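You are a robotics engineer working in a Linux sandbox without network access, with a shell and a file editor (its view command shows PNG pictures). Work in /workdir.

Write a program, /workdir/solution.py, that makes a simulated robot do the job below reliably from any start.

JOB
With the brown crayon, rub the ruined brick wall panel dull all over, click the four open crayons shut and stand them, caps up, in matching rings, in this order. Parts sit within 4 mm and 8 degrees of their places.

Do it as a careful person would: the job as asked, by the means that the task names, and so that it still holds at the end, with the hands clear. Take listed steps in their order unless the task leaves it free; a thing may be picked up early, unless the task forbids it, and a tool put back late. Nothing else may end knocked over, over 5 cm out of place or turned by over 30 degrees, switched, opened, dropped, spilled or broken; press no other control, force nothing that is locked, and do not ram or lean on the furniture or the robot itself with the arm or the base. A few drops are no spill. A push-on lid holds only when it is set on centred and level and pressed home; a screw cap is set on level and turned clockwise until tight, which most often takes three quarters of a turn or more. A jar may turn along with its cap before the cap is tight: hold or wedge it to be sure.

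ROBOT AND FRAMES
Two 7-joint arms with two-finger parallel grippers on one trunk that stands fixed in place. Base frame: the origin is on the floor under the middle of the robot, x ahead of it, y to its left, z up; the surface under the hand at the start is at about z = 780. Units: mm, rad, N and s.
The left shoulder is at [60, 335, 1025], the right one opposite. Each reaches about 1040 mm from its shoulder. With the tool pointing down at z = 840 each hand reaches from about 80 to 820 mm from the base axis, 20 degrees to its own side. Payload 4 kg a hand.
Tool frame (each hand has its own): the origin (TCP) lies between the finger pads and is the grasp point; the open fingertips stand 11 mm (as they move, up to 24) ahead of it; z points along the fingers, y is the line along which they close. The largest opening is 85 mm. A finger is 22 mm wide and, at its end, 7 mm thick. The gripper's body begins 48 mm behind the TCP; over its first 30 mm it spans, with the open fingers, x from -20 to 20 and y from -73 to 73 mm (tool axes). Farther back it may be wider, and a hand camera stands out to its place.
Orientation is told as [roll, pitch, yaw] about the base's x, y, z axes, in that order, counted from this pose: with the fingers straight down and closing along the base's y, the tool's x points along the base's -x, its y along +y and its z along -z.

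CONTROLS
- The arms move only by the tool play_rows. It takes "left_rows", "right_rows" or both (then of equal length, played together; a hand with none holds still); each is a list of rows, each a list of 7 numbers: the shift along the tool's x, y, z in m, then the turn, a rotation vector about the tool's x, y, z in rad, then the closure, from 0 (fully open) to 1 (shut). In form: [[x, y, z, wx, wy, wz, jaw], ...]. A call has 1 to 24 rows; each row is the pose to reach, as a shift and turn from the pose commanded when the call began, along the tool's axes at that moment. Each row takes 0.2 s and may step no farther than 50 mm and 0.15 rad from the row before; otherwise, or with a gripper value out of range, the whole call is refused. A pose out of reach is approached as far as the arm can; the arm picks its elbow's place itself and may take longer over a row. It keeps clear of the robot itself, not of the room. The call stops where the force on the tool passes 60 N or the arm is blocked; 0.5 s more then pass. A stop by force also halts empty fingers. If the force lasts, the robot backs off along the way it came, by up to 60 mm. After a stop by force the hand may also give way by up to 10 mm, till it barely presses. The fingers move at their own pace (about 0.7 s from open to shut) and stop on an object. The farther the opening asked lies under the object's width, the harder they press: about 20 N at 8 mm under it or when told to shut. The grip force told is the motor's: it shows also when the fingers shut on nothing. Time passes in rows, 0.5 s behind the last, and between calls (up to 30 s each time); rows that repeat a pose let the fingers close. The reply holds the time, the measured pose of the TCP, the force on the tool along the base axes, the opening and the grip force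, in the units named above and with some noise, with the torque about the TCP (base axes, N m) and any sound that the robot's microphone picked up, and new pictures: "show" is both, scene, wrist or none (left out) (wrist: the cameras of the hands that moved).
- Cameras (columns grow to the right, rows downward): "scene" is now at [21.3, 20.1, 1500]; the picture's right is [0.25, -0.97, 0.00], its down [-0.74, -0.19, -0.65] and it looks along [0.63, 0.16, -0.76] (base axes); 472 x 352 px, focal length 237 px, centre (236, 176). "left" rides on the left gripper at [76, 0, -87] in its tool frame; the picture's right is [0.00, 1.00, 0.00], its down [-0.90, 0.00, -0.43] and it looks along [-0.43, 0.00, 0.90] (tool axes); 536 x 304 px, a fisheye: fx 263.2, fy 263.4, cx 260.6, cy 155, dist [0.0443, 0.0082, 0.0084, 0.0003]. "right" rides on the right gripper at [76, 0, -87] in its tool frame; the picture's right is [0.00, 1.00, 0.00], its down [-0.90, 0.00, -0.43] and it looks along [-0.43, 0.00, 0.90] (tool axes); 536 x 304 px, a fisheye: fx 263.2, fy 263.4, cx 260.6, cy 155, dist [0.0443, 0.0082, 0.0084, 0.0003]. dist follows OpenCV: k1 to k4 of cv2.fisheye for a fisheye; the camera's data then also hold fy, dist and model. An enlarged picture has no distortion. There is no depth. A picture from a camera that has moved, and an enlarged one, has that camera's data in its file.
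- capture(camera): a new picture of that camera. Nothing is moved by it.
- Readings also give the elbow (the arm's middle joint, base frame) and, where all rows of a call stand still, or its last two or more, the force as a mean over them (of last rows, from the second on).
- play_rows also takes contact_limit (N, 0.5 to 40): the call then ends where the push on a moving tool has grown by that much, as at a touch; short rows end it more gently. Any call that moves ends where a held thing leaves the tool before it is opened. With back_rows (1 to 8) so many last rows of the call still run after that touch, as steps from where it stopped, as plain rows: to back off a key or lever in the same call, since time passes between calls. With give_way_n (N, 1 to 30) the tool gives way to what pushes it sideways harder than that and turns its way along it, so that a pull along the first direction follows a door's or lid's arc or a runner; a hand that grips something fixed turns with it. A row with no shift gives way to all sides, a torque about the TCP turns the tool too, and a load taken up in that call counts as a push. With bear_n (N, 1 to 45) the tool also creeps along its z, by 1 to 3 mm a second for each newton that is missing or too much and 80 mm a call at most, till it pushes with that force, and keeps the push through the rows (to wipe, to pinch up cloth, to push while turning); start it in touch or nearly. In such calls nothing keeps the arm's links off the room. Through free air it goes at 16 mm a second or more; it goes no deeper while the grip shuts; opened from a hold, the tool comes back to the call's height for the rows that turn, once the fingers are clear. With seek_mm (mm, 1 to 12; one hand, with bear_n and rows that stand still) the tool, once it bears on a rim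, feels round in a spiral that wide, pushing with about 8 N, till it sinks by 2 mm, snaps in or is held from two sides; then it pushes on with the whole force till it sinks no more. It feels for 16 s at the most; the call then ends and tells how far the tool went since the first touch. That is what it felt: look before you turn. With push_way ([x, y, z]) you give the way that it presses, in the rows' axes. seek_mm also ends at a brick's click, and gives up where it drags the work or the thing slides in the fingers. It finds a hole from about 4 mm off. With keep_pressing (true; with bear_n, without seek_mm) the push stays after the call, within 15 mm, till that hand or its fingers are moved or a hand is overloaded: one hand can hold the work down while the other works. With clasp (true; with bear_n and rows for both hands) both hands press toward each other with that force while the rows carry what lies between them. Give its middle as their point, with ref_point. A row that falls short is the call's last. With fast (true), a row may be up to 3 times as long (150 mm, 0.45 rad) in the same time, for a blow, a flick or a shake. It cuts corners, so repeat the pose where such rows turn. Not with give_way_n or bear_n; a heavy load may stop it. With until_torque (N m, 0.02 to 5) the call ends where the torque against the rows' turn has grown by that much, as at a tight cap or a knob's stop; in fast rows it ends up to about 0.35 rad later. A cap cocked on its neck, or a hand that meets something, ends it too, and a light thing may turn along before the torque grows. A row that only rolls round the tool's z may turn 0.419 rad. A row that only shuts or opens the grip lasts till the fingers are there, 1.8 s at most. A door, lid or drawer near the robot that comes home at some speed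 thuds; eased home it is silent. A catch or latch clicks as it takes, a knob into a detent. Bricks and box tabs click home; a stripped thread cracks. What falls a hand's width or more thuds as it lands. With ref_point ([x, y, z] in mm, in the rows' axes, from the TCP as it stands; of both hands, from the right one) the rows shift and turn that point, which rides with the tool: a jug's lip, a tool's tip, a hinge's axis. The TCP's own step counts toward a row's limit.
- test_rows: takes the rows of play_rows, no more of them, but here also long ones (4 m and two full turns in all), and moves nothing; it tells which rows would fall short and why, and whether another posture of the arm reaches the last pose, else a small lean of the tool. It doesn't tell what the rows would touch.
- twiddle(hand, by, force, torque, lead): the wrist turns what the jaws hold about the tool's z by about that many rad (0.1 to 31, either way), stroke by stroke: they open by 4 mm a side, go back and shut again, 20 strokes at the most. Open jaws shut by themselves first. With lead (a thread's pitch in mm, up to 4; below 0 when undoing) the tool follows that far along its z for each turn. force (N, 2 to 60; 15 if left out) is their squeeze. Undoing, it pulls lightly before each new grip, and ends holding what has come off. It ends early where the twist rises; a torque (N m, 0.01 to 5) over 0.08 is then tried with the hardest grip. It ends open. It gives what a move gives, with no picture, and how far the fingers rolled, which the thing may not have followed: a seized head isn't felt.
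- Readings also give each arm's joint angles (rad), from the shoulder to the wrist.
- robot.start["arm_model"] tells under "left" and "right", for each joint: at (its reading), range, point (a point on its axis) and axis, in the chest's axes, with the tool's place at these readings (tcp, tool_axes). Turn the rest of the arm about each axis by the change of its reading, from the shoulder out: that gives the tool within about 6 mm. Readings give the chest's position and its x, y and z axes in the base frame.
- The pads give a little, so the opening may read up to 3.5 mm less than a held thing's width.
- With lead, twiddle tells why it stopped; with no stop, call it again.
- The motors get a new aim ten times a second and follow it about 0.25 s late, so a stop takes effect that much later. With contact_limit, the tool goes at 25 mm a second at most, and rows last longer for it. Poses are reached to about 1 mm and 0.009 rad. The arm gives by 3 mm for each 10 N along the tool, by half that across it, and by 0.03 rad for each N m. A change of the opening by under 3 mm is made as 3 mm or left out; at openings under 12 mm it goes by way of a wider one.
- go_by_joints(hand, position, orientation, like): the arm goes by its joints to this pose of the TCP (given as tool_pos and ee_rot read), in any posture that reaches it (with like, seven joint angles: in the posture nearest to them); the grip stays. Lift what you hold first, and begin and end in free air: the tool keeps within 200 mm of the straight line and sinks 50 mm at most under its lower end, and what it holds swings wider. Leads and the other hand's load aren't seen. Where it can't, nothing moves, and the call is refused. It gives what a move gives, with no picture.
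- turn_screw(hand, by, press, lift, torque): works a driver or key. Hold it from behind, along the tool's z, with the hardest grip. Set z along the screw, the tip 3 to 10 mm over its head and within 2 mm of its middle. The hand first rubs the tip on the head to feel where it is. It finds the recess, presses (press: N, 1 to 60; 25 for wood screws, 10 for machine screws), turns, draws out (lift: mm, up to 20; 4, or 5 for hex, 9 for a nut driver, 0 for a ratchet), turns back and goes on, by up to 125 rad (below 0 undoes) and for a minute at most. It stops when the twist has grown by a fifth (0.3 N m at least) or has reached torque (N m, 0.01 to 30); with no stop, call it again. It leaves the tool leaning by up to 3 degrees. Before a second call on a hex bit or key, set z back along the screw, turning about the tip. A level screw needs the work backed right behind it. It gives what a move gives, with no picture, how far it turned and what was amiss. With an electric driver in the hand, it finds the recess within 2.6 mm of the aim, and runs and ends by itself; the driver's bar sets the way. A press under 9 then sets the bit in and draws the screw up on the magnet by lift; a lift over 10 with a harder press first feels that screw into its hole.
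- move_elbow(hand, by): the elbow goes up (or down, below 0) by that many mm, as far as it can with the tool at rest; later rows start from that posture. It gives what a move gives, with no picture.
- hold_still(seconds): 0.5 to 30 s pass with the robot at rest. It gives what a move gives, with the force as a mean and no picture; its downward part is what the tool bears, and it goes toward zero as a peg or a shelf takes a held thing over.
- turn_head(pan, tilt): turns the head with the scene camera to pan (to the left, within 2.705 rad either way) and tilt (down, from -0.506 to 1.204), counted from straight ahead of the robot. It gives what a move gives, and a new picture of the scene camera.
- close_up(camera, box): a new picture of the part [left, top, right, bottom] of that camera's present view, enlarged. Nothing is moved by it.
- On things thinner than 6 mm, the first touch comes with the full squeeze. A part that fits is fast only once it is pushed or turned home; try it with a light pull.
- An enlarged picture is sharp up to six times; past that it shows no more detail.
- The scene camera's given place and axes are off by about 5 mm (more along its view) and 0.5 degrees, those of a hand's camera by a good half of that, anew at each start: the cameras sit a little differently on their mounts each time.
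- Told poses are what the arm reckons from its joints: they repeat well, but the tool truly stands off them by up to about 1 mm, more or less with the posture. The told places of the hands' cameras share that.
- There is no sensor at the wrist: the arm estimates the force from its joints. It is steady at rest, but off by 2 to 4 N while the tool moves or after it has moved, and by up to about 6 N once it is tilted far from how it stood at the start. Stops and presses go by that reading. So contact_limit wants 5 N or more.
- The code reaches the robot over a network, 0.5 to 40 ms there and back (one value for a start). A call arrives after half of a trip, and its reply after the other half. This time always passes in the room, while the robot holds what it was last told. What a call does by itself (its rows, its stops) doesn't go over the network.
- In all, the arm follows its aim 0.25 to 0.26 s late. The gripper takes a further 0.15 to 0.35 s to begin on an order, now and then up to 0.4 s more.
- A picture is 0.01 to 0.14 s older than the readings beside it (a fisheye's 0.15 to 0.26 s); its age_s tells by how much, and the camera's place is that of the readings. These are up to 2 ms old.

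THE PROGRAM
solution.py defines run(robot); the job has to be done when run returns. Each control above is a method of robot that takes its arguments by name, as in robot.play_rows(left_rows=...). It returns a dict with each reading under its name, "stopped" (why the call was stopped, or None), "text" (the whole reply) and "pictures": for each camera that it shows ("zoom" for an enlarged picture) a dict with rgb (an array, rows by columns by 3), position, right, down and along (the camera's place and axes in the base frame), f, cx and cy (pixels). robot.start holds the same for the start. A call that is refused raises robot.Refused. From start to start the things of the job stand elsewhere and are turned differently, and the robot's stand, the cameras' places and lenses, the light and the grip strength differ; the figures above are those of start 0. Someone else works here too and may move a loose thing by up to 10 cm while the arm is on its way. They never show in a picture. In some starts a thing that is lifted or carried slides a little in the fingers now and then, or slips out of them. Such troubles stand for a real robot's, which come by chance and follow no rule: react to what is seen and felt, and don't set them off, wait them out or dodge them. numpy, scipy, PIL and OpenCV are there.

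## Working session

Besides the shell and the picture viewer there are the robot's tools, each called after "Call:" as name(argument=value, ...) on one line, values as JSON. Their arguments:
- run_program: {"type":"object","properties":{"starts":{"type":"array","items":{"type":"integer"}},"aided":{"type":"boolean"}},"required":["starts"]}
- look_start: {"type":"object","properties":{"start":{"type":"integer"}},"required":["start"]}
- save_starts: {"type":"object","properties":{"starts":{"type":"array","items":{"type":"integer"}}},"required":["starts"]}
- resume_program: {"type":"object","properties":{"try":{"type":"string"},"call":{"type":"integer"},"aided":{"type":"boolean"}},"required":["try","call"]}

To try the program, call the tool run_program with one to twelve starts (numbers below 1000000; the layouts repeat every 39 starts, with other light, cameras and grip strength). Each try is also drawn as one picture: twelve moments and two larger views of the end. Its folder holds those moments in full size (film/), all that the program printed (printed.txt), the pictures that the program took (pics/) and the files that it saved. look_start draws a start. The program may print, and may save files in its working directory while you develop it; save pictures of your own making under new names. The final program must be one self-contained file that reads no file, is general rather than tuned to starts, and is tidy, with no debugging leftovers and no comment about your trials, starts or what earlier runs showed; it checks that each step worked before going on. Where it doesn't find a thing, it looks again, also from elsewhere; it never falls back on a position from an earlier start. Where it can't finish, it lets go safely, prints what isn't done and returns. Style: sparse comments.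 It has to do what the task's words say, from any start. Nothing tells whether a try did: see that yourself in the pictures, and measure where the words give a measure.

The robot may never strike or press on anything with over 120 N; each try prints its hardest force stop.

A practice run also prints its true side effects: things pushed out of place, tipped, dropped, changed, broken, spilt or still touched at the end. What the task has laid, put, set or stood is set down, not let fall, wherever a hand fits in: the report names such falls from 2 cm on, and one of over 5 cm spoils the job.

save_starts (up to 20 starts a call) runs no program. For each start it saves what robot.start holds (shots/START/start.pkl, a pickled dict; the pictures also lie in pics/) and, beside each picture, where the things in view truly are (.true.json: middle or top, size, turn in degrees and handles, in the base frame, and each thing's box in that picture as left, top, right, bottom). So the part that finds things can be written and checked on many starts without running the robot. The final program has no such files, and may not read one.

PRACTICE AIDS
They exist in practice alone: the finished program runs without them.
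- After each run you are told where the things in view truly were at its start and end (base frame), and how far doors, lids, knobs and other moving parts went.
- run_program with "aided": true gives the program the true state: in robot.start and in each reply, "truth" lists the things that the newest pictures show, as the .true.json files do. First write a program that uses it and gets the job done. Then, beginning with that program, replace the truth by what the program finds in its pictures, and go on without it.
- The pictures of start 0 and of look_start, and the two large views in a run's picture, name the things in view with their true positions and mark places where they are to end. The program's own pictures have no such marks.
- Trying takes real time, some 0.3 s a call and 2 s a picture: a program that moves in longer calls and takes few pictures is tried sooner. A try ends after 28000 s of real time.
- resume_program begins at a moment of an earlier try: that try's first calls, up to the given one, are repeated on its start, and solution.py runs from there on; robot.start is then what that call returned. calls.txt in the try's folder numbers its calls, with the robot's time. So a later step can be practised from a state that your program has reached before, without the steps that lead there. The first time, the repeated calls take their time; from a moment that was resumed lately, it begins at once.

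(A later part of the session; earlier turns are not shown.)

```bash
cd /workdir && ls && wc -l src/*.py dev/*.py && cat build.sh && cat src/a_geometry.py src/b_vision.py
```

```text
bak
build.sh
dev
pics
runs
shots
solution.py
src
start0
tools
view
   164 src/a_geometry.py
   409 src/b_vision.py
    98 src/c_things.py
   233 src/d_hand.py
   618 src/e_job.py
    94 dev/base.py
    28 dev/d1.py
    27 dev/dbg.py
    21 dev/e1.py
    43 dev/e2.py
    56 dev/e3.py
    59 dev/e4.py
    75 dev/e5.py
    42 dev/e6.py
    14 dev/e7.py
    41 dev/e8.py
    36 dev/exp_wax.py
    29 dev/exp_wax2.py
    32 dev/exp_wax3.py
   166 dev/log.py
  2285 total
#!/bin/bash
# usage: build.sh [extra files...]
cd /workdir && cat src/a_geometry.py src/b_vision.py src/c_things.py src/d_hand.py src/e_job.py "$@" > solution.py && python3 -c "import ast;ast.parse(open('solution.py').read())" && wc -l solution.py
"""Rub the brick panel with the brown crayon, cap the four crayons and stand them in their rings."""
import itertools
import math
import re
from collections import Counter
from contextlib import suppress
from dataclasses import dataclass, replace
from functools import partial

import cv2
import numpy as np
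from scipy.optimize import least_squares
from scipy.spatial.transform import Rotation

X, Y, UP = np.eye(3)
COLOURS = ('brown', 'yellow', 'green', 'red')

# Heights in the base frame and sizes of the things, in mm.
TABLE, MAT = 780.0, 786.0
PANEL_HALF, PANEL_TOP = (73.0, 55.0), MAT + 7
STAND_TOP, RING_PITCH, RING_RADIUS = MAT + 48, 50.0, 17.5
RADIUS = 7.5
BENCH = (250.0, 870.0, -480.0, 480.0)
KNOB_END, SHOULDER, CAP_HALF = -61.0, 35.5, 20.0

# In the tool's axes, in mm.
FINGERTIP = 23.5
PAD_MIDDLE = np.array([0.0, 0.0, 15.0])
CAMERA = np.array([76.0, 0.0, -87.0])


class Trouble(Exception):
    """A step did not go as it should and has to be tried again."""


def unit(v):
    return np.asarray(v, float) / np.linalg.norm(v)


def turn(vector):
    return Rotation.from_rotvec(vector).as_matrix()


def level(angle):
    return np.array([math.cos(angle), math.sin(angle), 0.0])


def bearing(v):
    return math.atan2(v[1], v[0])


def flat(v):
    return np.array([v[0], v[1], 0.0])


def apart(a, b):
    return float(np.linalg.norm(np.asarray(a) - b))


def angle_between(a, b):
    return math.acos(np.clip(unit(a) @ unit(b), -1, 1))


def frame(x, toward):
    """Axes with x as given and z as near to toward as it can be."""
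    y = unit(np.cross(toward, x))
    return np.column_stack([unit(x), y, np.cross(unit(x), y)])


def pointing_down(yaw):
    return frame(-level(yaw), -UP)


def ramp(v, zero, one):
    return np.clip((v - zero) / (one - zero), 0, 1)


@dataclass
class Rod:
    """A crayon ('open' or 'shut') or a 'cap'; its axis points to the tip or the cap's mouth."""
    colour: str
    kind: str
    centre: np.ndarray
    axis: np.ndarray

    @property
    def name(self):
        return self.colour + (' cap' if self.kind == 'cap' else ' crayon')

    @property
    def span(self):
        if self.kind == 'cap':
            return -CAP_HALF, CAP_HALF
        if self.kind == 'shut':
            return KNOB_END, SHOULDER + 2 * CAP_HALF
        return KNOB_END, 70.5 if self.colour == 'brown' else 56.5

    @property
    def sections(self):
        """(from, to, radius, tint) along the axis."""
        back, front = self.span
        if self.kind == 'cap':
            return [(back, front, RADIUS, self.colour)]
        body = [(back, -43.0, 7.15, self.colour), (-35.0, SHOULDER, RADIUS, 'white')]
        if self.kind == 'shut':
            return body + [(SHOULDER, front, RADIUS, self.colour)]
        return body + [(42.5, 56.5, 5.0, self.colour)]

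    @property
    def ends(self):
        """(place, way, radius) of each end but the wax, which may stand out more or less."""
        ends = [(self.span[0], -1, self.sections[0][2]), (self.span[1], 1, RADIUS)]
        return ends[:1] if self.kind == 'open' else ends

    @property
    def marks(self):
        """(place, way, radius) of each border between white and colour; the white lies that way."""
        if self.kind == 'cap':
            return []
        white_neck = self.kind == 'open' and self.colour != 'brown'
        return [(-43.0, 1, 7.3), (-40.0, -1, RADIUS), (-35.0, 1, RADIUS),
                (42.5, -1, 5.5) if white_neck else (SHOULDER, -1, RADIUS)]

    @property
    def upright(self):
        return abs(self.axis[2]) > 0.7

    def at(self, s):
        return self.centre + np.multiply.outer(s, self.axis)

    def points(self, count=2):
        return self.at(np.linspace(*self.span, count))

    def distance(self, other):
        return np.linalg.norm(self.points(20)[:, None] - other.points(20), axis=-1).min()

    def carried(self, R, p):
        return replace(self, centre=R @ self.centre + p, axis=R @ self.axis)

    def hand_pose(self, s, point, axis, fingers):
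        """For a rod in the tool's axes: the tool's pose that brings its place s to the point, along axis."""
        R = frame(axis, fingers) @ frame(self.axis, UP).T
        return point - R @ self.at(s), R


@dataclass
class Panel:
    centre: np.ndarray
    angle: float
    half: tuple = PANEL_HALF

    def at(self, u, v):
        """Point of the top: u runs to the robot's left, v away from the robot."""
        return (self.centre + np.multiply.outer(u, level(self.angle))
                + np.multiply.outer(v, level(self.angle - math.pi / 2)))

    def holds(self, point):
        return np.all(np.abs((turn(-self.angle * UP) @ (point - self.centre))[:2]) < self.half)


@dataclass
class Stand:
    centre: np.ndarray
    rings: dict


# ---------------------------------------------------------------- pictures

class View:
    """A picture together with its camera."""

    def __init__(self, picture, shift=0.0, gains=1.0):
        self.data = picture
        self.rgb = np.float32(np.asarray(picture['rgb']) / 255 * gains)
        self.eye = np.asarray(picture['position'], float) + shift
        self.axes = np.array([picture[k] for k in ('right', 'down', 'along')], float)
        self.tints = {}

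    def pixel(self, points):
        return project(self.data, (points - self.eye) @ self.axes.T)

    def sees(self, points, margin=2):
        uv = self.pixel(points)
        return np.all((uv >= margin) & (uv <= np.array(self.rgb.shape[1::-1]) - 1 - margin), -1)

    def sample(self, image, points):
        uv = self.pixel(points).astype(np.float32)
        count = uv[..., 0].size
        grid = np.resize(uv, (-(-count // 512), 512, 2))
        values = cv2.remap(image, grid, None, cv2.INTER_LINEAR)
        return values.reshape(-1, *image.shape[2:])[:count].reshape(uv.shape[:-1] + image.shape[2:])

    def surroundings(self, image):
        """The median over some 60 mm around each pixel."""
        scale = min(1.0, 0.5 * max(self.eye[2] - MAT, 150) / self.data['f'])
        small = cv2.resize(np.uint8(255 * np.clip(image, 0, 1)), None, fx=scale, fy=scale, interpolation=cv2.INTER_AREA)
        return cv2.resize(cv2.medianBlur(small, 31), image.shape[::-1]) / 255

    def tint(self, name):
        """How much each pixel is of that colour, from 0 to 1."""
        if not self.tints:
            hue, sat, val = cv2.split(cv2.cvtColor(cv2.GaussianBlur(self.rgb, (0, 0), 0.6), cv2.COLOR_RGB2HSV))
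            hue = (hue + 180) % 360 - 180
            lit = ramp(val, 0.04, 0.10)
            ground_sat, ground_val = (self.surroundings(c) for c in (sat, val))
            dim = np.float32(ramp(val / np.where(ground_sat > 0.15, ground_val + 0.01, np.percentile(val, 97)), 0.78, 0.6))
            self.tints = {
                'red': ramp(hue, -15, -5) * ramp(hue, 22, 15) * ramp(sat, 0.50, 0.66) * lit,
                'yellow': ramp(hue, 34, 40) * ramp(hue, 64, 56) * ramp(sat, 0.46, 0.60) * ramp(val, 0.25, 0.4),
                'green': ramp(hue, 55, 65) * ramp(hue, 130, 110) * ramp(sat, 0.25, 0.42) * lit,
                'brown': ramp(hue, 15, 22) * ramp(hue, 56, 47) * ramp(sat, 0.16, 0.28) * dim * lit,
                'white': ramp(sat, 0.30, 0.18) * ramp(val, 0.32, 0.5),
                'brick': ramp(hue, -15, -5) * ramp(hue, 33, 26) * ramp(sat, 0.15, 0.28) * lit,
                'warm': ramp(hue, -15, -5) * ramp(hue, 62, 52) * ramp(sat, 0.09, 0.24) * lit,
                'dark': ramp(val, 0.5, 0.35) * ramp(sat, 0.4, 0.25),
                'light': np.log(val + 0.04),
                'pale': np.log(val * (1 - sat) + 0.04),
            }
        return self.tints[name]

    def shade(self, name, points):
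        return self.sample(self.tint(name), points)

    def spots(self, name, z, size, area, count):
        """The places at height z, within area, where most of that colour gathers."""
        grid = level_grid(area, z, size / 6)
        mass = cv2.GaussianBlur(self.shade(name, grid), (0, 0), 2)
        return [grid[k] for k in peaks(mass - 0.7 * cv2.GaussianBlur(mass, (0, 0), 7), count)]

    def floor(self, point):
        """Height of what a thing at that point lies on: the dark mat or the table."""
        ring = flat(point) + MAT * UP + np.array([25 * level(a) for a in np.arange(0, 6.28, 0.1)])
        ring = ring[self.sees(ring)]
        return MAT if len(ring) and self.shade('dark', ring).mean() > 0.25 else TABLE

    def bare(self, points):
        """Whether nothing but even, light table shows at these points."""
        colours = self.sample(self.rgb, points)
        usual = np.median(colours, axis=0)
        return self.sees(points).all() and usual[0] > 0.35 and np.abs(colours - usual).max() < 0.2


def level_grid(area, z, step):
    x, y = np.meshgrid(np.arange(area[0], area[1], step), np.arange(area[2], area[3], step))
    return np.stack([x, y, np.full(x.shape, z)], -1)


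def peaks(values, count):
    found = map(tuple, np.argwhere((values == cv2.dilate(values, np.ones((7, 7)))) & (values > 0.12)))
    return sorted(found, key=lambda k: -values[k])[:count]


def white_gains(view):
    """Gains that make the grid lines of the mat grey."""
    light = view.rgb.max(2)
    ground = cv2.morphologyEx(light, cv2.MORPH_OPEN, np.ones((9, 9)))
    lines = view.rgb[(ground < 0.35) & (light > ground + 0.15) & (light < 0.95)]
    if len(lines) < 300:
        return 1.0
    return 1 / np.clip(np.median(lines / lines.mean(1, keepdims=True), 0), 0.85, 1.15)


def project(camera, points):
    """Pixels of points given in the camera's axes."""
    x, y, z = np.moveaxis(points, -1, 0)
    if camera.get('model') == 'fisheye':
        r = np.maximum(np.hypot(x, y), 1e-9)
        t = np.arctan2(r, z)
        scale = t * np.polyval([*camera['dist'][::-1], 1], t * t) / r
    else:
        scale = 1 / np.maximum(z, 1.0)
    return np.stack([camera['cx'] + camera['f'] * x * scale,
                     camera['cy'] + camera.get('fy', camera['f']) * y * scale], -1)


def climb(score, x, steps, rounds=4):
    """Maximise score by coordinate steps that halve from round to round."""
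    x, steps = np.array(x, float), np.array(steps, float)
    best = score(x)
    for _ in range(rounds):
        for _ in range(10):
            trials = [x + sign * step for step in np.diag(steps) for sign in (1, -1)]
            scores = [score(t) for t in trials]
            if max(scores) <= best:
                break
            best, x = max(scores), trials[int(np.argmax(scores))]
        steps /= 2
    return best, x


def fit_edges(views, outline, spread, reaches, feature=lambda view: view.rgb):
    """Fit a model's outline to the edges in the views.

    outline(x, view) gives points, outward normals and half-runs along the edge; x starts at zero and
    spread tells how far it may go. Returns x and the share of the outline that lies on an edge.
    """
    x = np.zeros(len(spread))
    for reach in reaches:
        offsets = np.linspace(-reach, reach, 41)
        found = []
        for view in views:
            points, normals, runs = outline(x, view)
            probes = (points[:, None, None] + offsets[:, None, None] * normals[:, None, None]
                      + np.linspace(-1, 1, 7)[:, None] * runs[:, None, None])
            profile = view.sample(feature(view), probes).mean(2).reshape(len(points), len(offsets), -1)
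            rise = np.linalg.norm(profile[:, 4:] - profile[:, :-4], axis=-1) * (1 - 0.5 * (offsets[2:-2] / reach) ** 2)
            rise = cv2.GaussianBlur(rise, (5, 1), 1)
            k = np.clip(rise.argmax(1), 1, rise.shape[1] - 2)
            before, peak, after = (rise[np.arange(len(k)), k + d] for d in (-1, 0, 1))
            bend = np.minimum(before - 2 * peak + after, -1e-6)
            offset = offsets[k + 2] + np.clip((before - after) / (2 * bend), -1, 1) * reach / 20
            weight = np.sqrt(ramp(np.ptp(profile, axis=1).max(1), 0.03, 0.2)) * view.sees(probes).all((1, 2))
            along = view.pixel(points + runs) - view.pixel(points - runs)
            across = along[:, ::-1] * [1, -1] / np.linalg.norm(along, axis=1, keepdims=True)
            per_mm = view.data['f'] / np.linalg.norm(points - view.eye, axis=1, keepdims=True)
            found.append((view, view.pixel(points + offset[:, None] * normals), across / per_mm, weight))

        def misses(x):
            return np.concatenate([((v.pixel(outline(x, v)[0]) - uv) * n).sum(1) for v, uv, n, _ in found])

        weights = np.concatenate([w for *_, w in found])

        def residuals(x):
            miss = misses(x) / (reach / 8)
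            return np.r_[weights * np.sign(miss) * np.sqrt(np.log1p(miss ** 2)), x / spread]

        x = least_squares(residuals, x, x_scale=spread, max_nfev=15).x
    return x, float(np.mean((np.abs(misses(x)) < reach / 3) * (weights > 0.4)))


def finger_shift(view, p, R, gap):
    """Where the hand's camera truly sits, in the tool's axes, from the outline of the open pads."""
    rows = []
    for side in (1, -1):
        face = side * gap / 2
        rows += [([9.2, face + side * d, 9.1], [0.84, 0, 0.54], [0, 0.6, 0]) for d in (1.5, 3, 4.5, 6)]
        rows += [([d, face, 9.8], [0, -side, 0], [1, 0, 0]) for d in (-6, -3, 0, 3, 6)]
        rows += [([-11, face, d], [0, -side, 0], [0, 0, 1]) for d in (3, 0, -3, -6, -9)]
    points, normals, runs = (np.array(column, float) @ R.T for column in zip(*rows))
    points += p
    shifts = np.array(list(itertools.product(range(-13, 14), range(-10, 11), range(-18, 19, 2))))
    inner, outer = (view.sample(view.rgb, points - (shifts @ R.T)[:, None] + d * normals).sum(-1) for d in (-0.8, 0.8))
    start = shifts[np.minimum(outer - inner, 0.6).mean(1).argmax()]
    x, share = fit_edges([view], lambda x, _: (points - R @ (start + x), normals, runs), [4.0] * 3, (2.0, 1.2))
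    return share, start + x


# ---------------------------------------------------------------- crayons and caps

def facing(rod, eye):
    """Unit vectors across the rod: toward the eye, and to the side as the eye sees it."""
    side = unit(np.cross(rod.axis, eye - rod.centre))
    return np.cross(side, rod.axis), side


def end_arc(rod, eye, s, way, radius, angles):
    near, side = facing(rod, eye)
    if way * rod.axis @ (eye - rod.at(s)) > 0:
        near = -near
    cos, sin = np.cos(angles)[:, None], np.sin(angles)[:, None]
    return rod.at(s) + radius * (cos * near + sin * side), cos * side - sin * near


def visible(view, rod, a, b, hidden):
    """Twelve places between a and b that are in the picture and outside the hidden stretch, or none."""
    s = np.linspace(a, b, 24)
    s = s[((s <= hidden[0]) | (s >= hidden[1])) & view.sees(rod.at(s))]
    return s[np.linspace(0, len(s) - 1, 12 * (len(s) > 1)).astype(int)]


def section_scores(view, rod, margin, hidden=(0, 0)):
    """For each section: how much more of its colour shows on it than beside it, apart from a hidden stretch."""
    near, side = facing(rod, view.eye)
    angles = np.linspace(-1.0, 1.0, 6)
    ring = np.cos(angles)[:, None] * near + np.sin(angles)[:, None] * side
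    scores = []
    for a, b, radius, tint in rod.sections:
        s = visible(view, rod, a + 0.7, b - 0.7, hidden)
        if not len(s):
            continue
        flanks = [rod.at(s) + way * (radius + margin) * side for way in (1, -1)]
        for end, way, _ in rod.ends:
            if rod.kind == 'cap' and not hidden[0] < end < hidden[1]:
                flanks += [end_arc(rod, view.eye, end + way * d * margin, way, radius, angles)[0] for d in (0.5, 1)]
        points = np.vstack([*(rod.at(s)[:, None] + radius * ring), *flanks])
        shade, light = view.shade(tint, points), view.shade('light', points)
        low, high = np.sort(light[:72])[[10, -11]]
        beside = (shade[72:] * ramp(light[72:] - high, 0.3, 0.1) * ramp(low - light[72:], 0.5, 0.2)).reshape(-1, 12).mean(1)
        scores.append((tint, shade[:72].mean() - (0.1 if tint == 'white' else 0.5) * (beside.mean() + beside.max())))
    return scores


def mark_scores(view, rod, width, hidden=(0, 0)):
    """For each mark in view: how much paler its white side is."""
    marks = np.array([mark for mark in rod.marks if not hidden[0] < mark[0] < hidden[1]]).reshape(-1, 3, 1)
    if not len(marks):
        return []
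    near, side = facing(rod, view.eye)
    s = marks[:, 0] + marks[:, 1] * min(width, 2.2) * np.array([0.5, 1.0, -0.5, -1.0])
    fan = np.array([near, 0.92 * near + 0.4 * side, 0.92 * near - 0.4 * side])
    points = rod.at(s)[:, :, None] + marks[:, 2, None, None] * fan
    pale = view.shade('pale', points).mean(2)
    return list(np.clip(pale @ [1, 1, -1, -1] / 1.2, -1, 1)[view.sees(points).all((1, 2))])


def likeness(view, rod, margin):
    if not view.sees(rod.points()).all():
        return 0.0
    scores = [score for _, score in section_scores(view, rod, margin)]
    marks = mark_scores(view, rod, margin + 0.5)
    if marks:
        scores.append(np.mean(marks))
    return (np.mean(scores) + min(scores)) / 2


def rod_outline(rod, eye, hidden=(0, 0)):
    """The rod's silhouette and the border of its white barrel, apart from a hidden stretch."""
    near, side = facing(rod, eye)
    s, radius = np.array([(s, r) for a, b, r, _ in rod.sections for s in np.arange(a + 3, b - 2, 2.5)
                          if not hidden[0] < s < hidden[1]]).reshape(-1, 2).T
    lean = (radius / (near @ (eye - rod.centre)))[:, None]
    parts = [(rod.at(s) + radius[:, None] * (way * side * np.sqrt(1 - lean ** 2) + lean * near),
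              np.tile(way * side, (len(s), 1)), np.tile(1.2 * rod.axis, (len(s), 1))) for way in (1, -1)]
    arcs = [(s, way, radius - 0.8) for s, way, radius in rod.ends]
    arcs += [(s, 0, radius) for s, _, radius in rod.marks]
    for s, way, radius in arcs:
        if not hidden[0] < s < hidden[1]:
            points, runs = end_arc(rod, eye, s, way, radius, np.linspace(-0.6, 0.6, 5))
            parts.append((points, np.tile(rod.axis, (5, 1)), 0.7 * runs))
    return [np.vstack(column) for column in zip(*parts)]


def flank_contrasts(view, rod, width, hidden):
    """For each section in view: the step in colour across the weaker of its two flanks."""
    _, side = facing(rod, view.eye)
    found = []
    for a, b, radius, _ in rod.sections:
        s = visible(view, rod, a + 1.5, b - 1.5, hidden)
        if len(s):
            across = np.outer([1, -1], radius + width * np.array([-1, -0.5, 0.5, 1]))
            colours = np.sqrt(view.sample(view.rgb, rod.at(s)[:, None, None] + across[..., None] * side))
            steps = np.linalg.norm(colours[:, :, :2] - colours[:, :, :1:-1], axis=-1)
            found.append(np.tanh(steps / 0.15).mean((0, 2)).min())
    return found


def fit_held(held, p, R, views, search=True):
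    """Where a rod sits in the fingers of the hand at p, R; the first view is that hand's own."""
    def pinch(rod):
        return (PAD_MIDDLE - rod.centre) @ rod.axis

    def posed(rod, x):
        """x: slide, sink and tip between the pads, then shift and swing across them."""
        sink = np.cross(rod.axis, Y)
        axis = turn((x[2] * Y + x[4] * sink) / 50) @ rod.axis
        return replace(rod, axis=axis, centre=rod.at(pinch(rod)) + x[1] * sink + x[3] * Y + (x[0] - pinch(rod)) * axis)

    def behind(rod, clear):
        s = pinch(rod)
        return (-99, s + clear) if rod.axis[0] > 0 else (s - clear, 99)

    def hidden(rod, view):
        if view is views[0] and rod.kind != 'cap':
            return pinch(rod) - 12, pinch(rod) + 12
        return behind(rod, 9 if view is views[0] else 12)

    def score(x, rod, width):
        rod = posed(rod, x)
        seen = rod.carried(R, p)
        coloured = [value for view in views for tint, value in section_scores(view, seen, width, behind(rod, 12))
                    if tint != 'white']
        marks = [value for view in views for value in mark_scores(view, seen, width, behind(rod, 12))]
        return np.mean([np.mean(values) for values in (coloured or [0.0], marks) if values])

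    def guide(x, width):
        rod = posed(held, [*x, 0, 0])
        flanks = [value for view in views for value in flank_contrasts(view, rod.carried(R, p), width, behind(rod, 14))]
        return (score([*x, 0, 0], held, max(width, 1.5)) + 0.7 * np.mean(flanks or [0.0])
                - 0.01 * np.linalg.norm(x * np.array([0.5, 1, 0.5] if stereo else [0.5, 3, 1.5])))

    stereo = len(views) > 1
    if search:
        held = replace(held, centre=held.centre * [1, 0, 1], axis=unit(held.axis * [1, 0, 1]))
        starts = itertools.product(range(-18, 19, 3), (-6, -3, 0, 3, 6) if stereo else (0,), range(-20, 21, 5))
        starts = sorted(starts, key=lambda x: -guide(x, 3.0))
        _, x = max((climb(lambda x: guide(x, 1.5), x, [1.5, 1.5, 3], 3) for x in starts[:3] + [(0, 0, 0)]),
                   key=lambda t: t[0])
        held = posed(held, [*x, 0, 0])
    x, _ = fit_edges(views, lambda x, v: rod_outline(posed(held, x).carried(R, p), v.eye, hidden(held, v)),
                     [2.0, 2.0, 2.0, 1.5, 1.0] if stereo else [2.0, 0.7, 1.0, 0.7, 0.7], (2.5, 1.8, 1.2),
                     lambda view: np.sqrt(view.rgb))
    return score(x, held, 1.5), posed(held, x)


def standing_likeness(view, crayon):
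    """How well the part of the crayon above the stand matches the view, near where it was let go."""
    def score(x):
        rod = replace(crayon, centre=crayon.centre + x)
        return np.mean([value for _, value in section_scores(view, rod, 2.0, (-99, -15))] or [0.0])

    return climb(score, [0, 0, 0], [2, 2, 2], 2)[0]


def groove_side(view, cap):
    """Above zero where the picture shows the groove by the end that the axis points to."""
    near, side = facing(cap, view.eye)
    angles = np.linspace(-1.0, 1.0, 15)
    ring = RADIUS * (np.cos(angles)[:, None] * near + np.sin(angles)[:, None] * side)
    depths = []
    for way in (1, -1):
        s = way * np.arange(12.0, 18.6, 0.125)
        light = np.log(view.sample(view.rgb, cap.at(s)[:, None] + ring).sum(-1) + 0.05)
        dip = np.minimum(light[:-16], light[16:]) - light[8:-8]
        depths.append(np.median(dip, axis=1).max())
    return depths[0] - depths[1]


def lying_places(view, area, model):
    """Places and headings at which the model's sections best match the picture, as seen from above."""
    grid = level_grid(area, MAT + RADIUS, 2.0)
    shades = {tint: view.shade(tint, grid) for *_, tint in model.sections}
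    patch = level_grid((-84, 85, -84, 85), 0.0, 2.0)
    headings = np.radians(np.arange(0, 180, 10) if model.kind == 'cap' else np.arange(0, 360, 4))
    matches = []
    for heading in headings:
        s, t = patch @ level(heading), np.abs(patch @ level(heading + math.pi / 2))
        scores = []
        for a, b, radius, tint in model.sections:
            beyond = np.abs(s - (a + b) / 2) - (b - a) / 2
            outside = np.maximum(beyond, t - radius)
            on, off = outside < -0.5, (outside > 1.5) & (outside < 6) & ((beyond < 0) | (model.kind == 'cap'))
            kernel = on / on.sum() - (0.2 if tint == 'white' else 1.5) * off / off.sum()
            scores.append(cv2.filter2D(shades[tint], -1, kernel, borderType=cv2.BORDER_CONSTANT))
        matches.append((np.mean(scores, 0) + np.min(scores, 0)) / 2)
    best, which = np.max(matches, 0), np.argmax(matches, 0)
    return [(grid[k], headings[which[k]]) for k in peaks(best, 7)]


def find_rods(view, area, colour, kind, panel=None):
    """Likely resting places of that crayon or cap within the area, each with its score."""
    def posed(spot, height, axis):
        z = (PANEL_TOP if panel and panel.holds(spot) else view.floor(spot)) + height
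        return Rod(colour, kind, spot + (view.eye - spot) * (z - spot[2]) / (view.eye[2] - spot[2]), axis)

    def nudged(rod, x):
        along = X if rod.upright else rod.axis
        return replace(rod, centre=rod.centre + x[0] * along + x[1] * np.cross(UP, along),
                       axis=turn(x[2] / rod.span[1] * UP) @ rod.axis)

    rods = [posed(spot, RADIUS, level(heading)) for spot, heading in lying_places(view, area, Rod(colour, kind, X, X))]
    if kind == 'cap':
        rods += [posed(spot, CAP_HALF, -UP) for spot in view.spots(colour, MAT + CAP_HALF, 15, area, 14)]
    found = []
    for rod in rods:
        def rough(x):
            return likeness(view, nudged(rod, x), 3.0)

        _, x = climb(rough, max(([s, 0, 0] for s in range(-10, 11, 2)), key=rough), [2] * 3, 2)
        score, x = climb(lambda x: sum(likeness(view, nudged(rod, x), m) for m in (0.7, 2)) / 2, x, [1] * 3, 3)
        rod = nudged(rod, x)
        if kind == 'cap' and not rod.upright:
            score -= max(barrel_beyond(view, rod, way) for way in (1, -1))
            if groove_side(view, rod) < 0:
                rod.axis = -rod.axis
        found.append((score, rod))
    return found


def barrel_beyond(view, cap, way):
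    """Above zero where a would-be cap runs on into a white barrel with a coloured far end."""
    white = view.shade('white', cap.at(way * np.linspace(28, 70, 15)) + RADIUS * UP).mean()
    far = view.shade(cap.colour, cap.at(way * np.linspace(75, 120, 15)) + RADIUS * UP).mean()
    return ramp(white, 0.5, 0.75) * ramp(far, 0.05, 0.2)
```

```bash
cd /workdir && cat src/c_things.py
```

```text
# ---------------------------------------------------------------- panel and stand

def panel_outline(panel, eye):
    """Silhouette of the panel: the foot of the sides that face the eye, else the edge of the top."""
    parts = []
    t = np.linspace(-0.85, 0.85, 14)
    for u, v in ((1, 0), (-1, 0), (0, 1), (0, -1)):
        points = panel.at(panel.half[0] * (u + t * abs(v)), panel.half[1] * (v + t * abs(u)))
        normal = panel.at(u, v) - panel.centre
        if normal @ (eye - points[0]) > 0:
            points[:, 2] = MAT
        parts.append((points, np.tile(normal, (len(t), 1)), np.tile(3 * np.cross(UP, normal), (len(t), 1))))
    return [np.vstack(column) for column in zip(*parts)]


def panel_likeness(view, panel, margin):
    u, v = np.meshgrid(*(np.linspace(-h + 3, h - 3, 13) for h in panel.half))
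    points, normals, _ = panel_outline(panel, view.eye)
    inner, outer = (view.shade('warm', points + d * normals).mean() for d in (-margin, margin))
    return min(1.0, view.shade('brick', panel.at(u, v)).mean() / 0.35) * (inner - outer)


def shifted(panel, x):
    return replace(panel, centre=panel.centre + [x[0], x[1], 0], angle=panel.angle + x[2] / 80)


def fit_panel(view, panel):
    panel = shifted(panel, climb(lambda x: panel_likeness(view, shifted(panel, x), 4), [0] * 3, [4] * 3, 2)[1])
    x, _ = fit_edges([view], lambda x, _: panel_outline(shifted(panel, x), view.eye), [5.0] * 3, (5, 3),
                     lambda v: v.tint('warm'))
    panel = shifted(panel, x)
    return panel_likeness(view, panel, 3), panel


def find_panel(view, area):
    found = []
    for spot in view.spots('brick', PANEL_TOP, 90, area, 3):
        start = Panel(spot, 0.0)
        _, x = max((climb(lambda x: panel_likeness(view, shifted(start, x), 12), [0, 0, 80 * angle], [12] * 3, 2)
                    for angle in np.radians(np.arange(0, 180, 20))), key=lambda t: t[0])
        score, panel = fit_panel(view, shifted(start, x))
        quarters = round(panel.angle / (math.pi / 2)) - 1
        half = PANEL_HALF[::-1] if quarters % 2 else PANEL_HALF
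        found.append((score, Panel(panel.centre, panel.angle - quarters * math.pi / 2, half)))
    return found


def ring_outline(centres, radius=RING_RADIUS):
    normals = np.array([level(a) for a in np.linspace(0, 2 * math.pi, 32, endpoint=False)] * len(centres))
    return np.repeat(centres, 32, 0) + radius * normals, normals, np.cross(UP, normals)


def ring_likeness(view, centre, colour):
    on, off = (ring_outline([centre], r)[0] for r in (13.5, 21.0))
    if colour != 'brown':
        return view.shade(colour, on).mean() - view.shade(colour, off).mean()
    dark, light = (view.sample(view.rgb, points).max(1) for points in (on, off))
    return ramp(dark / (light + 0.01), 0.9, 0.65).mean()


def find_stand(view, area):
    def corners(x):
        reach = RING_PITCH / math.sqrt(2)
        return np.array([[x[0], x[1], STAND_TOP] + reach * level(x[2] / 35 + k * math.pi / 2) for k in range(4)])

    def score(x, order):
        return np.mean([ring_likeness(view, centre, colour) for centre, colour in zip(corners(x), order)])

    trials = []
    for spot in view.spots('green', STAND_TOP, 45, area, 4):
        _, (gx, gy) = climb(lambda x: ring_likeness(view, [*x, STAND_TOP], 'green'), spot[:2], [6, 6], 3)
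        for angle in np.radians(np.arange(0, 360, 10)):
            x = [*([gx, gy] - RING_PITCH / math.sqrt(2) * level(angle)[:2]), 35 * angle]
            for rest in itertools.permutations(('brown', 'yellow', 'red')):
                trials.append((score(x, ('green', *rest)), x, ('green', *rest)))
    if not trials:
        return []
    _, x, order = max(trials, key=lambda t: t[0])
    _, x = climb(lambda x: score(x, order), x, [2, 2, 2], 2)
    x += fit_edges([view], lambda d, _: ring_outline(corners(x + d)), [4.0] * 3, (4, 2.5))[0]
    return [(score(x, order), Stand(corners(x).mean(0), dict(zip(order, corners(x)))))]


def fit_ring(view, centre, colour):
    _, x = climb(lambda x: ring_likeness(view, centre + flat(x), colour) - 0.004 * np.hypot(*x), [0, 0], [3, 3], 2)
    x += fit_edges([view], lambda d, _: ring_outline([centre + flat(x + d)]), [3.0, 3.0], (4, 2.5))[0]
    return ring_likeness(view, centre + flat(x), colour), centre + flat(x)


def cross_sights(views, points):
    """Where two lines of sight cross, seen from above. Each view is moved up or down to agree with that."""
    sights = [point - view.eye for view, point in zip(views, points)]
    beyond = np.linalg.solve(np.transpose([sights[0][:2], -sights[1][:2]]), (points[1] - points[0])[:2])
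    for view, sight, share in zip(views, sights, beyond):
        view.eye = view.eye - share * sight[2] * UP
    return points[0] + beyond[0] * flat(sights[0])
```

```bash
cd /workdir && cat src/d_hand.py
```

```text
# ---------------------------------------------------------------- one arm

def straight(start, end, step=35.0):
    """Poses from start (left out) to end, in steps that a row may take."""
    (p, R), (q, S) = start, end
    twist = Rotation.from_matrix(R.T @ S).as_rotvec()
    n = max(1, math.ceil(apart(p, q) / step), math.ceil(np.linalg.norm(twist) / 0.12))
    return [(p + (q - p) * k / n, R @ turn(twist * k / n)) for k in range(1, n + 1)]


def yaw_and_lean(R):
    cross = np.cross(-UP, R[:, 2])
    lean = cross * angle_between(-UP, R[:, 2]) / max(np.linalg.norm(cross), 1e-9)
    return bearing(-turn(-lean) @ R[:, 0]), lean


class Hand:
    def __init__(self, job, name):
        self.job, self.name = job, name
        self.side = 1 if name == 'left' else -1
        self.shoulder = np.array([60.0, 335.0 * self.side, 1025.0])
        self.jaw = 0.0
        self.held = None
        self.lens = job.readings['pictures'][name]
        self.camera_shift, self.gains = np.zeros(3), 1.0

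    def reading(self, key):
        return np.array(self.job.readings[f'{self.name}_{key}'], float)

    @property
    def pos(self):
        return self.reading('tool_pos')

    @property
    def rot(self):
        return Rotation.from_euler('xyz', self.reading('ee_rot')).as_matrix() @ pointing_down(0)

    @property
    def pose(self):
        return self.pos, self.rot

    @property
    def gap(self):
        return float(self.reading('finger_gap'))

    @property
    def rod(self):
        """What the hand holds, in the base frame."""
        return self.held.carried(self.rot, self.pos)

    def rows(self, poses):
        p, R = self.pose
        return {self.name + '_rows': [
            [float(v) for v in (*(R.T @ (q - p) / 1000), *Rotation.from_matrix(R.T @ S).as_rotvec(), self.jaw)]
            for q, S in poses]}

    def play(self, poses, **options):
        for k in range(0, len(poses), 24):
            part = poses[k:k + 24]
            reply = self.job.call('play_rows', **self.rows(part), **options)
            self.job.check_holds()
            if reply['stopped'] and 'contact_limit' in options:
                break
            strayed = apart(self.pos, part[-1][0]) > 12 or np.trace(self.rot.T @ part[-1][1]) < 2.99
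            if reply['stopped'] or (strayed and not options):
                raise Trouble(f'the {self.name} hand did not get there: {reply["stopped"] or "it fell short"}')
        return reply

    def move(self, p, R=None, step=25.0):
        path = straight(self.pose, (p, self.rot if R is None else R), step)
        self.play(path + path[-1:])

    def lift(self, height):
        """Straight up, also out of a push, during which the hand's aim lies deeper than the hand."""
        self.play(straight(self.pose, (self.pos + height * UP, self.rot), 12.0), show='none')

    def settle(self, p, R, within=0.5):
        for _ in range(3):
            self.move(p, R, 10.0)
            if apart(self.pos, p) < within:
                break

    def feel(self, p, R, limit=5.0):
        """Go toward p until the hand meets something. Returns the reply; 'stopped' tells a touch."""
        return self.play(straight(self.pose, (p, R), 4.0), contact_limit=limit)

    def bear(self, poses, force, **options):
        return self.play(poses, bear_n=force, push_way=[float(v) for v in self.rot.T @ -UP], **options)

    def idle_force(self):
        """The upward force that the arm reads here in free air; it differs from one move to the next."""
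        p, forces = self.pos, []
        for way in (X, Y, -X, -Y):
            self.move(p + 6 * way)
            forces.append(self.reading('ft_force')[2])
        return np.mean(forces)

    def set_gap(self, gap):
        self.jaw = 1 - gap / 85
        self.play([self.pose] * 2)

    def windup(self, p, R):
        """How far the hand is turned from the end of the last joint's range, where the camera faces the shoulder."""
        outward = bearing(p - 300 * R[:, 2] - self.shoulder)
        return (self.side * (yaw_and_lean(R)[0] - outward) + 0.3) % (2 * math.pi) - 0.3

    def hull(self, gap=None):
        """Spheres (x, y, z, radius) around the hand and what it holds."""
        half = (max(self.gap, 85 * (1 - self.jaw)) if gap is None else gap) / 2
        spheres = [(0, way * (half + y), z, r) for way in (1, -1) for y, z, r in ((3, 12, 13), (12, -30, 22))]
        spheres += [(0, 0, z, 50) for z in (-95, -160, -230, -300)] + [(*(CAMERA + y * Y), 28) for y in (-30, 30)]
        if self.held:
            spheres += [(*point, RADIUS) for point in self.held.points(6)]
        return np.array(spheres, float)

    def clearance(self, p, R, gap, target):
        """The room between the hand at that pose and the other hand or any thing but its target."""
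        other = self.job.other(self)
        mine, theirs = self.hull(gap), other.hull()
        centres = mine[:, :3] @ R.T + p
        gaps = [np.linalg.norm(centres[:, None] - (theirs[:, :3] @ other.rot.T + other.pos), axis=-1) - theirs[:, 3]]
        for centre, radius, top in self.job.obstacles(target):
            beside = np.linalg.norm((centres - centre)[:, :2], axis=1) - radius
            gaps.append(np.hypot(np.maximum(beside, 0), np.maximum(centres[:, 2] - top, 0)))
        return (np.column_stack(gaps).min(1) - mine[:, 3]).min()

    def choose(self, options, poses, gap=None, target=None):
        """The first option whose poses are in reach and clear of everything, else the roomiest in reach."""
        rooms = [min(4.0, *(self.clearance(*pose, gap, target) for pose in poses(option))) for option in options]
        for k in np.argsort(np.negative(rooms), kind='stable'):
            if rooms[k] > -12 and self.reaches(*poses(options[k])):
                return options[k]
        return None

    def clear_height(self, p, R, hull):
        """The lowest height at which the hand, turned so, passes over everything at p."""
        offsets = hull[:, :3] @ R.T
        floor = np.full(len(hull), MAT + 26)
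        for centre, radius, top in self.job.obstacles():
            near = np.linalg.norm((p + offsets - centre)[:, :2], axis=1) < radius + hull[:, 3] + 15
            floor[near] = np.maximum(floor[near], top + 14)
        return (floor + hull[:, 3] - offsets[:, 2]).max()

    def route(self, p, R):
        """Corners of a way to p, R that passes over everything and turns the wrist within its range."""
        start, S = self.pose
        (yaw0, lean0), (yaw1, lean1) = yaw_and_lean(S), yaw_and_lean(R)
        wound = self.windup(start, S)
        wound += 2 * math.pi * round((math.pi - self.reading('joint angles')[6] - wound) / (2 * math.pi))
        yaw1 += 2 * math.pi * round((self.side * (self.windup(p, R) - wound) - (yaw1 - yaw0)) / (2 * math.pi))
        hull, way = self.hull(), []
        for t in np.linspace(0, 1, 25):
            q = start + t * (p - start)
            Q = turn(lean0 + t * (lean1 - lean0)) @ pointing_down(yaw0 + t * (yaw1 - yaw0))
            way.append((q, Q, self.clear_height(q, Q, hull)))
        top = max(z for *_, z in way)
        ends = np.linspace(max(top, start[2]), max(top, p[2]), len(way))
        return [(flat(q) + z * UP, Q) for (q, Q, _), z in zip(way, ends)][::3] + [(p, R)]

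    def reaches(self, *poses):
        if any(apart(p - 300 * R[:, 2], self.shoulder) > 830 for p, R in poses):
            return False
        reply = self.job.call('test_rows', **self.rows(self.route(*poses[0]) + list(poses[1:])))
        return 'every row is in reach' in reply['text'].lower()

    def travel(self, p, R):
        up, *over, down = self.route(p, R)
        path = straight(self.pose, up, 20.0) + [up]
        for pose in over:
            path += straight(path[-1], pose)
        self.play(path + path[-1:] + straight(path[-1], down, 20.0) + [down])

    def rest(self):
        """Out of the other hand's way; near it, the hand first goes aside and only then turns."""
        if self.pos[1] * self.side > 290 and self.pos[0] < 420:
            return
        if apart(self.pos, self.job.other(self).pos) < 220:
            p = self.pos + 100 * self.side * Y
            self.travel(flat(p) + max(p[2], self.clear_height(p, self.rot, self.hull())) * UP, self.rot)
        p, R = np.array([370.0, 340.0 * self.side, 0.0]), pointing_down(self.side)
        self.travel(p + UP * (self.clear_height(p, R, self.hull()) if self.held else 930.0), R)

    def unwind(self):
        """Where the arm is twisted, go by the joints to an easy posture, high up and to the side."""
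        easy = np.array([0.0, 0.0, 0.0, 1.55, 0.0, 1.6, 2.1])
        if np.all(np.abs(self.reading('joint angles') - easy) < [1.3, 1.6, 1.3, 9, 1.3, 1.6, 9]):
            return
        if self.pos[2] < 990:
            self.job.other(self).rest()
            self.play(straight(self.pose, (flat(self.pos) + 1000 * UP, self.rot)), show='none')
        with suppress(Trouble):
            self.job.call('go_by_joints', hand=self.name, position=[400.0, 340.0 * self.side, 1080.0],
                          orientation=[0.0, 0.0, float(self.side)], like=easy.tolist())

    def view(self, points=None, margin=20.0):
        """A picture of the hand's camera: all of it, or enlarged around these points."""
        if points is None:
            picture = self.job.call('capture', camera=self.name)['pictures'][self.name]
        else:
            lens = self.lens
            size = np.array(lens['rgb'].shape[1::-1])
            axes = np.array([[0, 1, 0], [-0.903, 0, -0.431], [-0.431, 0, 0.903]])
            seen = ((np.reshape(points, (-1, 3)) - self.pos) @ self.rot - CAMERA - self.camera_shift) @ axes.T
            uv = project(lens, seen)
            half = min(np.ptp(uv, axis=0).max() / 2 + margin * lens['f'] / np.linalg.norm(seen, axis=1).min(), size[1] / 2)
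            middle = np.clip((uv.min(0) + uv.max(0)) / 2, half, size - half)
            box = [int(v) for v in (*(middle - half), *(middle + half))]
            picture = self.job.call('close_up', camera=self.name, box=box)['pictures']['zoom']
        return View(picture, self.rot @ self.camera_shift, self.gains)

    def hover(self, point, R, distance=200.0):
        """The pose from which the camera has the point well in view."""
        return point - R @ (CAMERA + distance * np.array([-0.35, 0, 0.937])), R

    def calibrate(self):
        found = []
        for x, y in ((305, 150), (320, 250), (350, 60), (280, 200)):
            self.travel(np.array([x, y * self.side, 880.0]), pointing_down(0.15 * self.side))
            p, R = self.pose
            view = self.view(p + np.array([[11, 48, 11], [-11, -48, -12]]) @ R.T, 10)
            found.append(finger_shift(view, p, R, self.gap))
            if found[-1][0] > 0.8:
                break
        self.camera_shift = max(found, key=lambda t: t[0])[1]

    def inspect(self, views=(), search=True):
        """Measure anew how the rod sits in the fingers; the first view has to be this hand's own."""
        score, held = fit_held(self.held, *self.pose, views or [self.view(self.rod.points(), 22)], search)
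        if score < 0.25:
            raise Trouble(f'the {held.name} is not seen as it should be in the fingers')
        self.held = held
```

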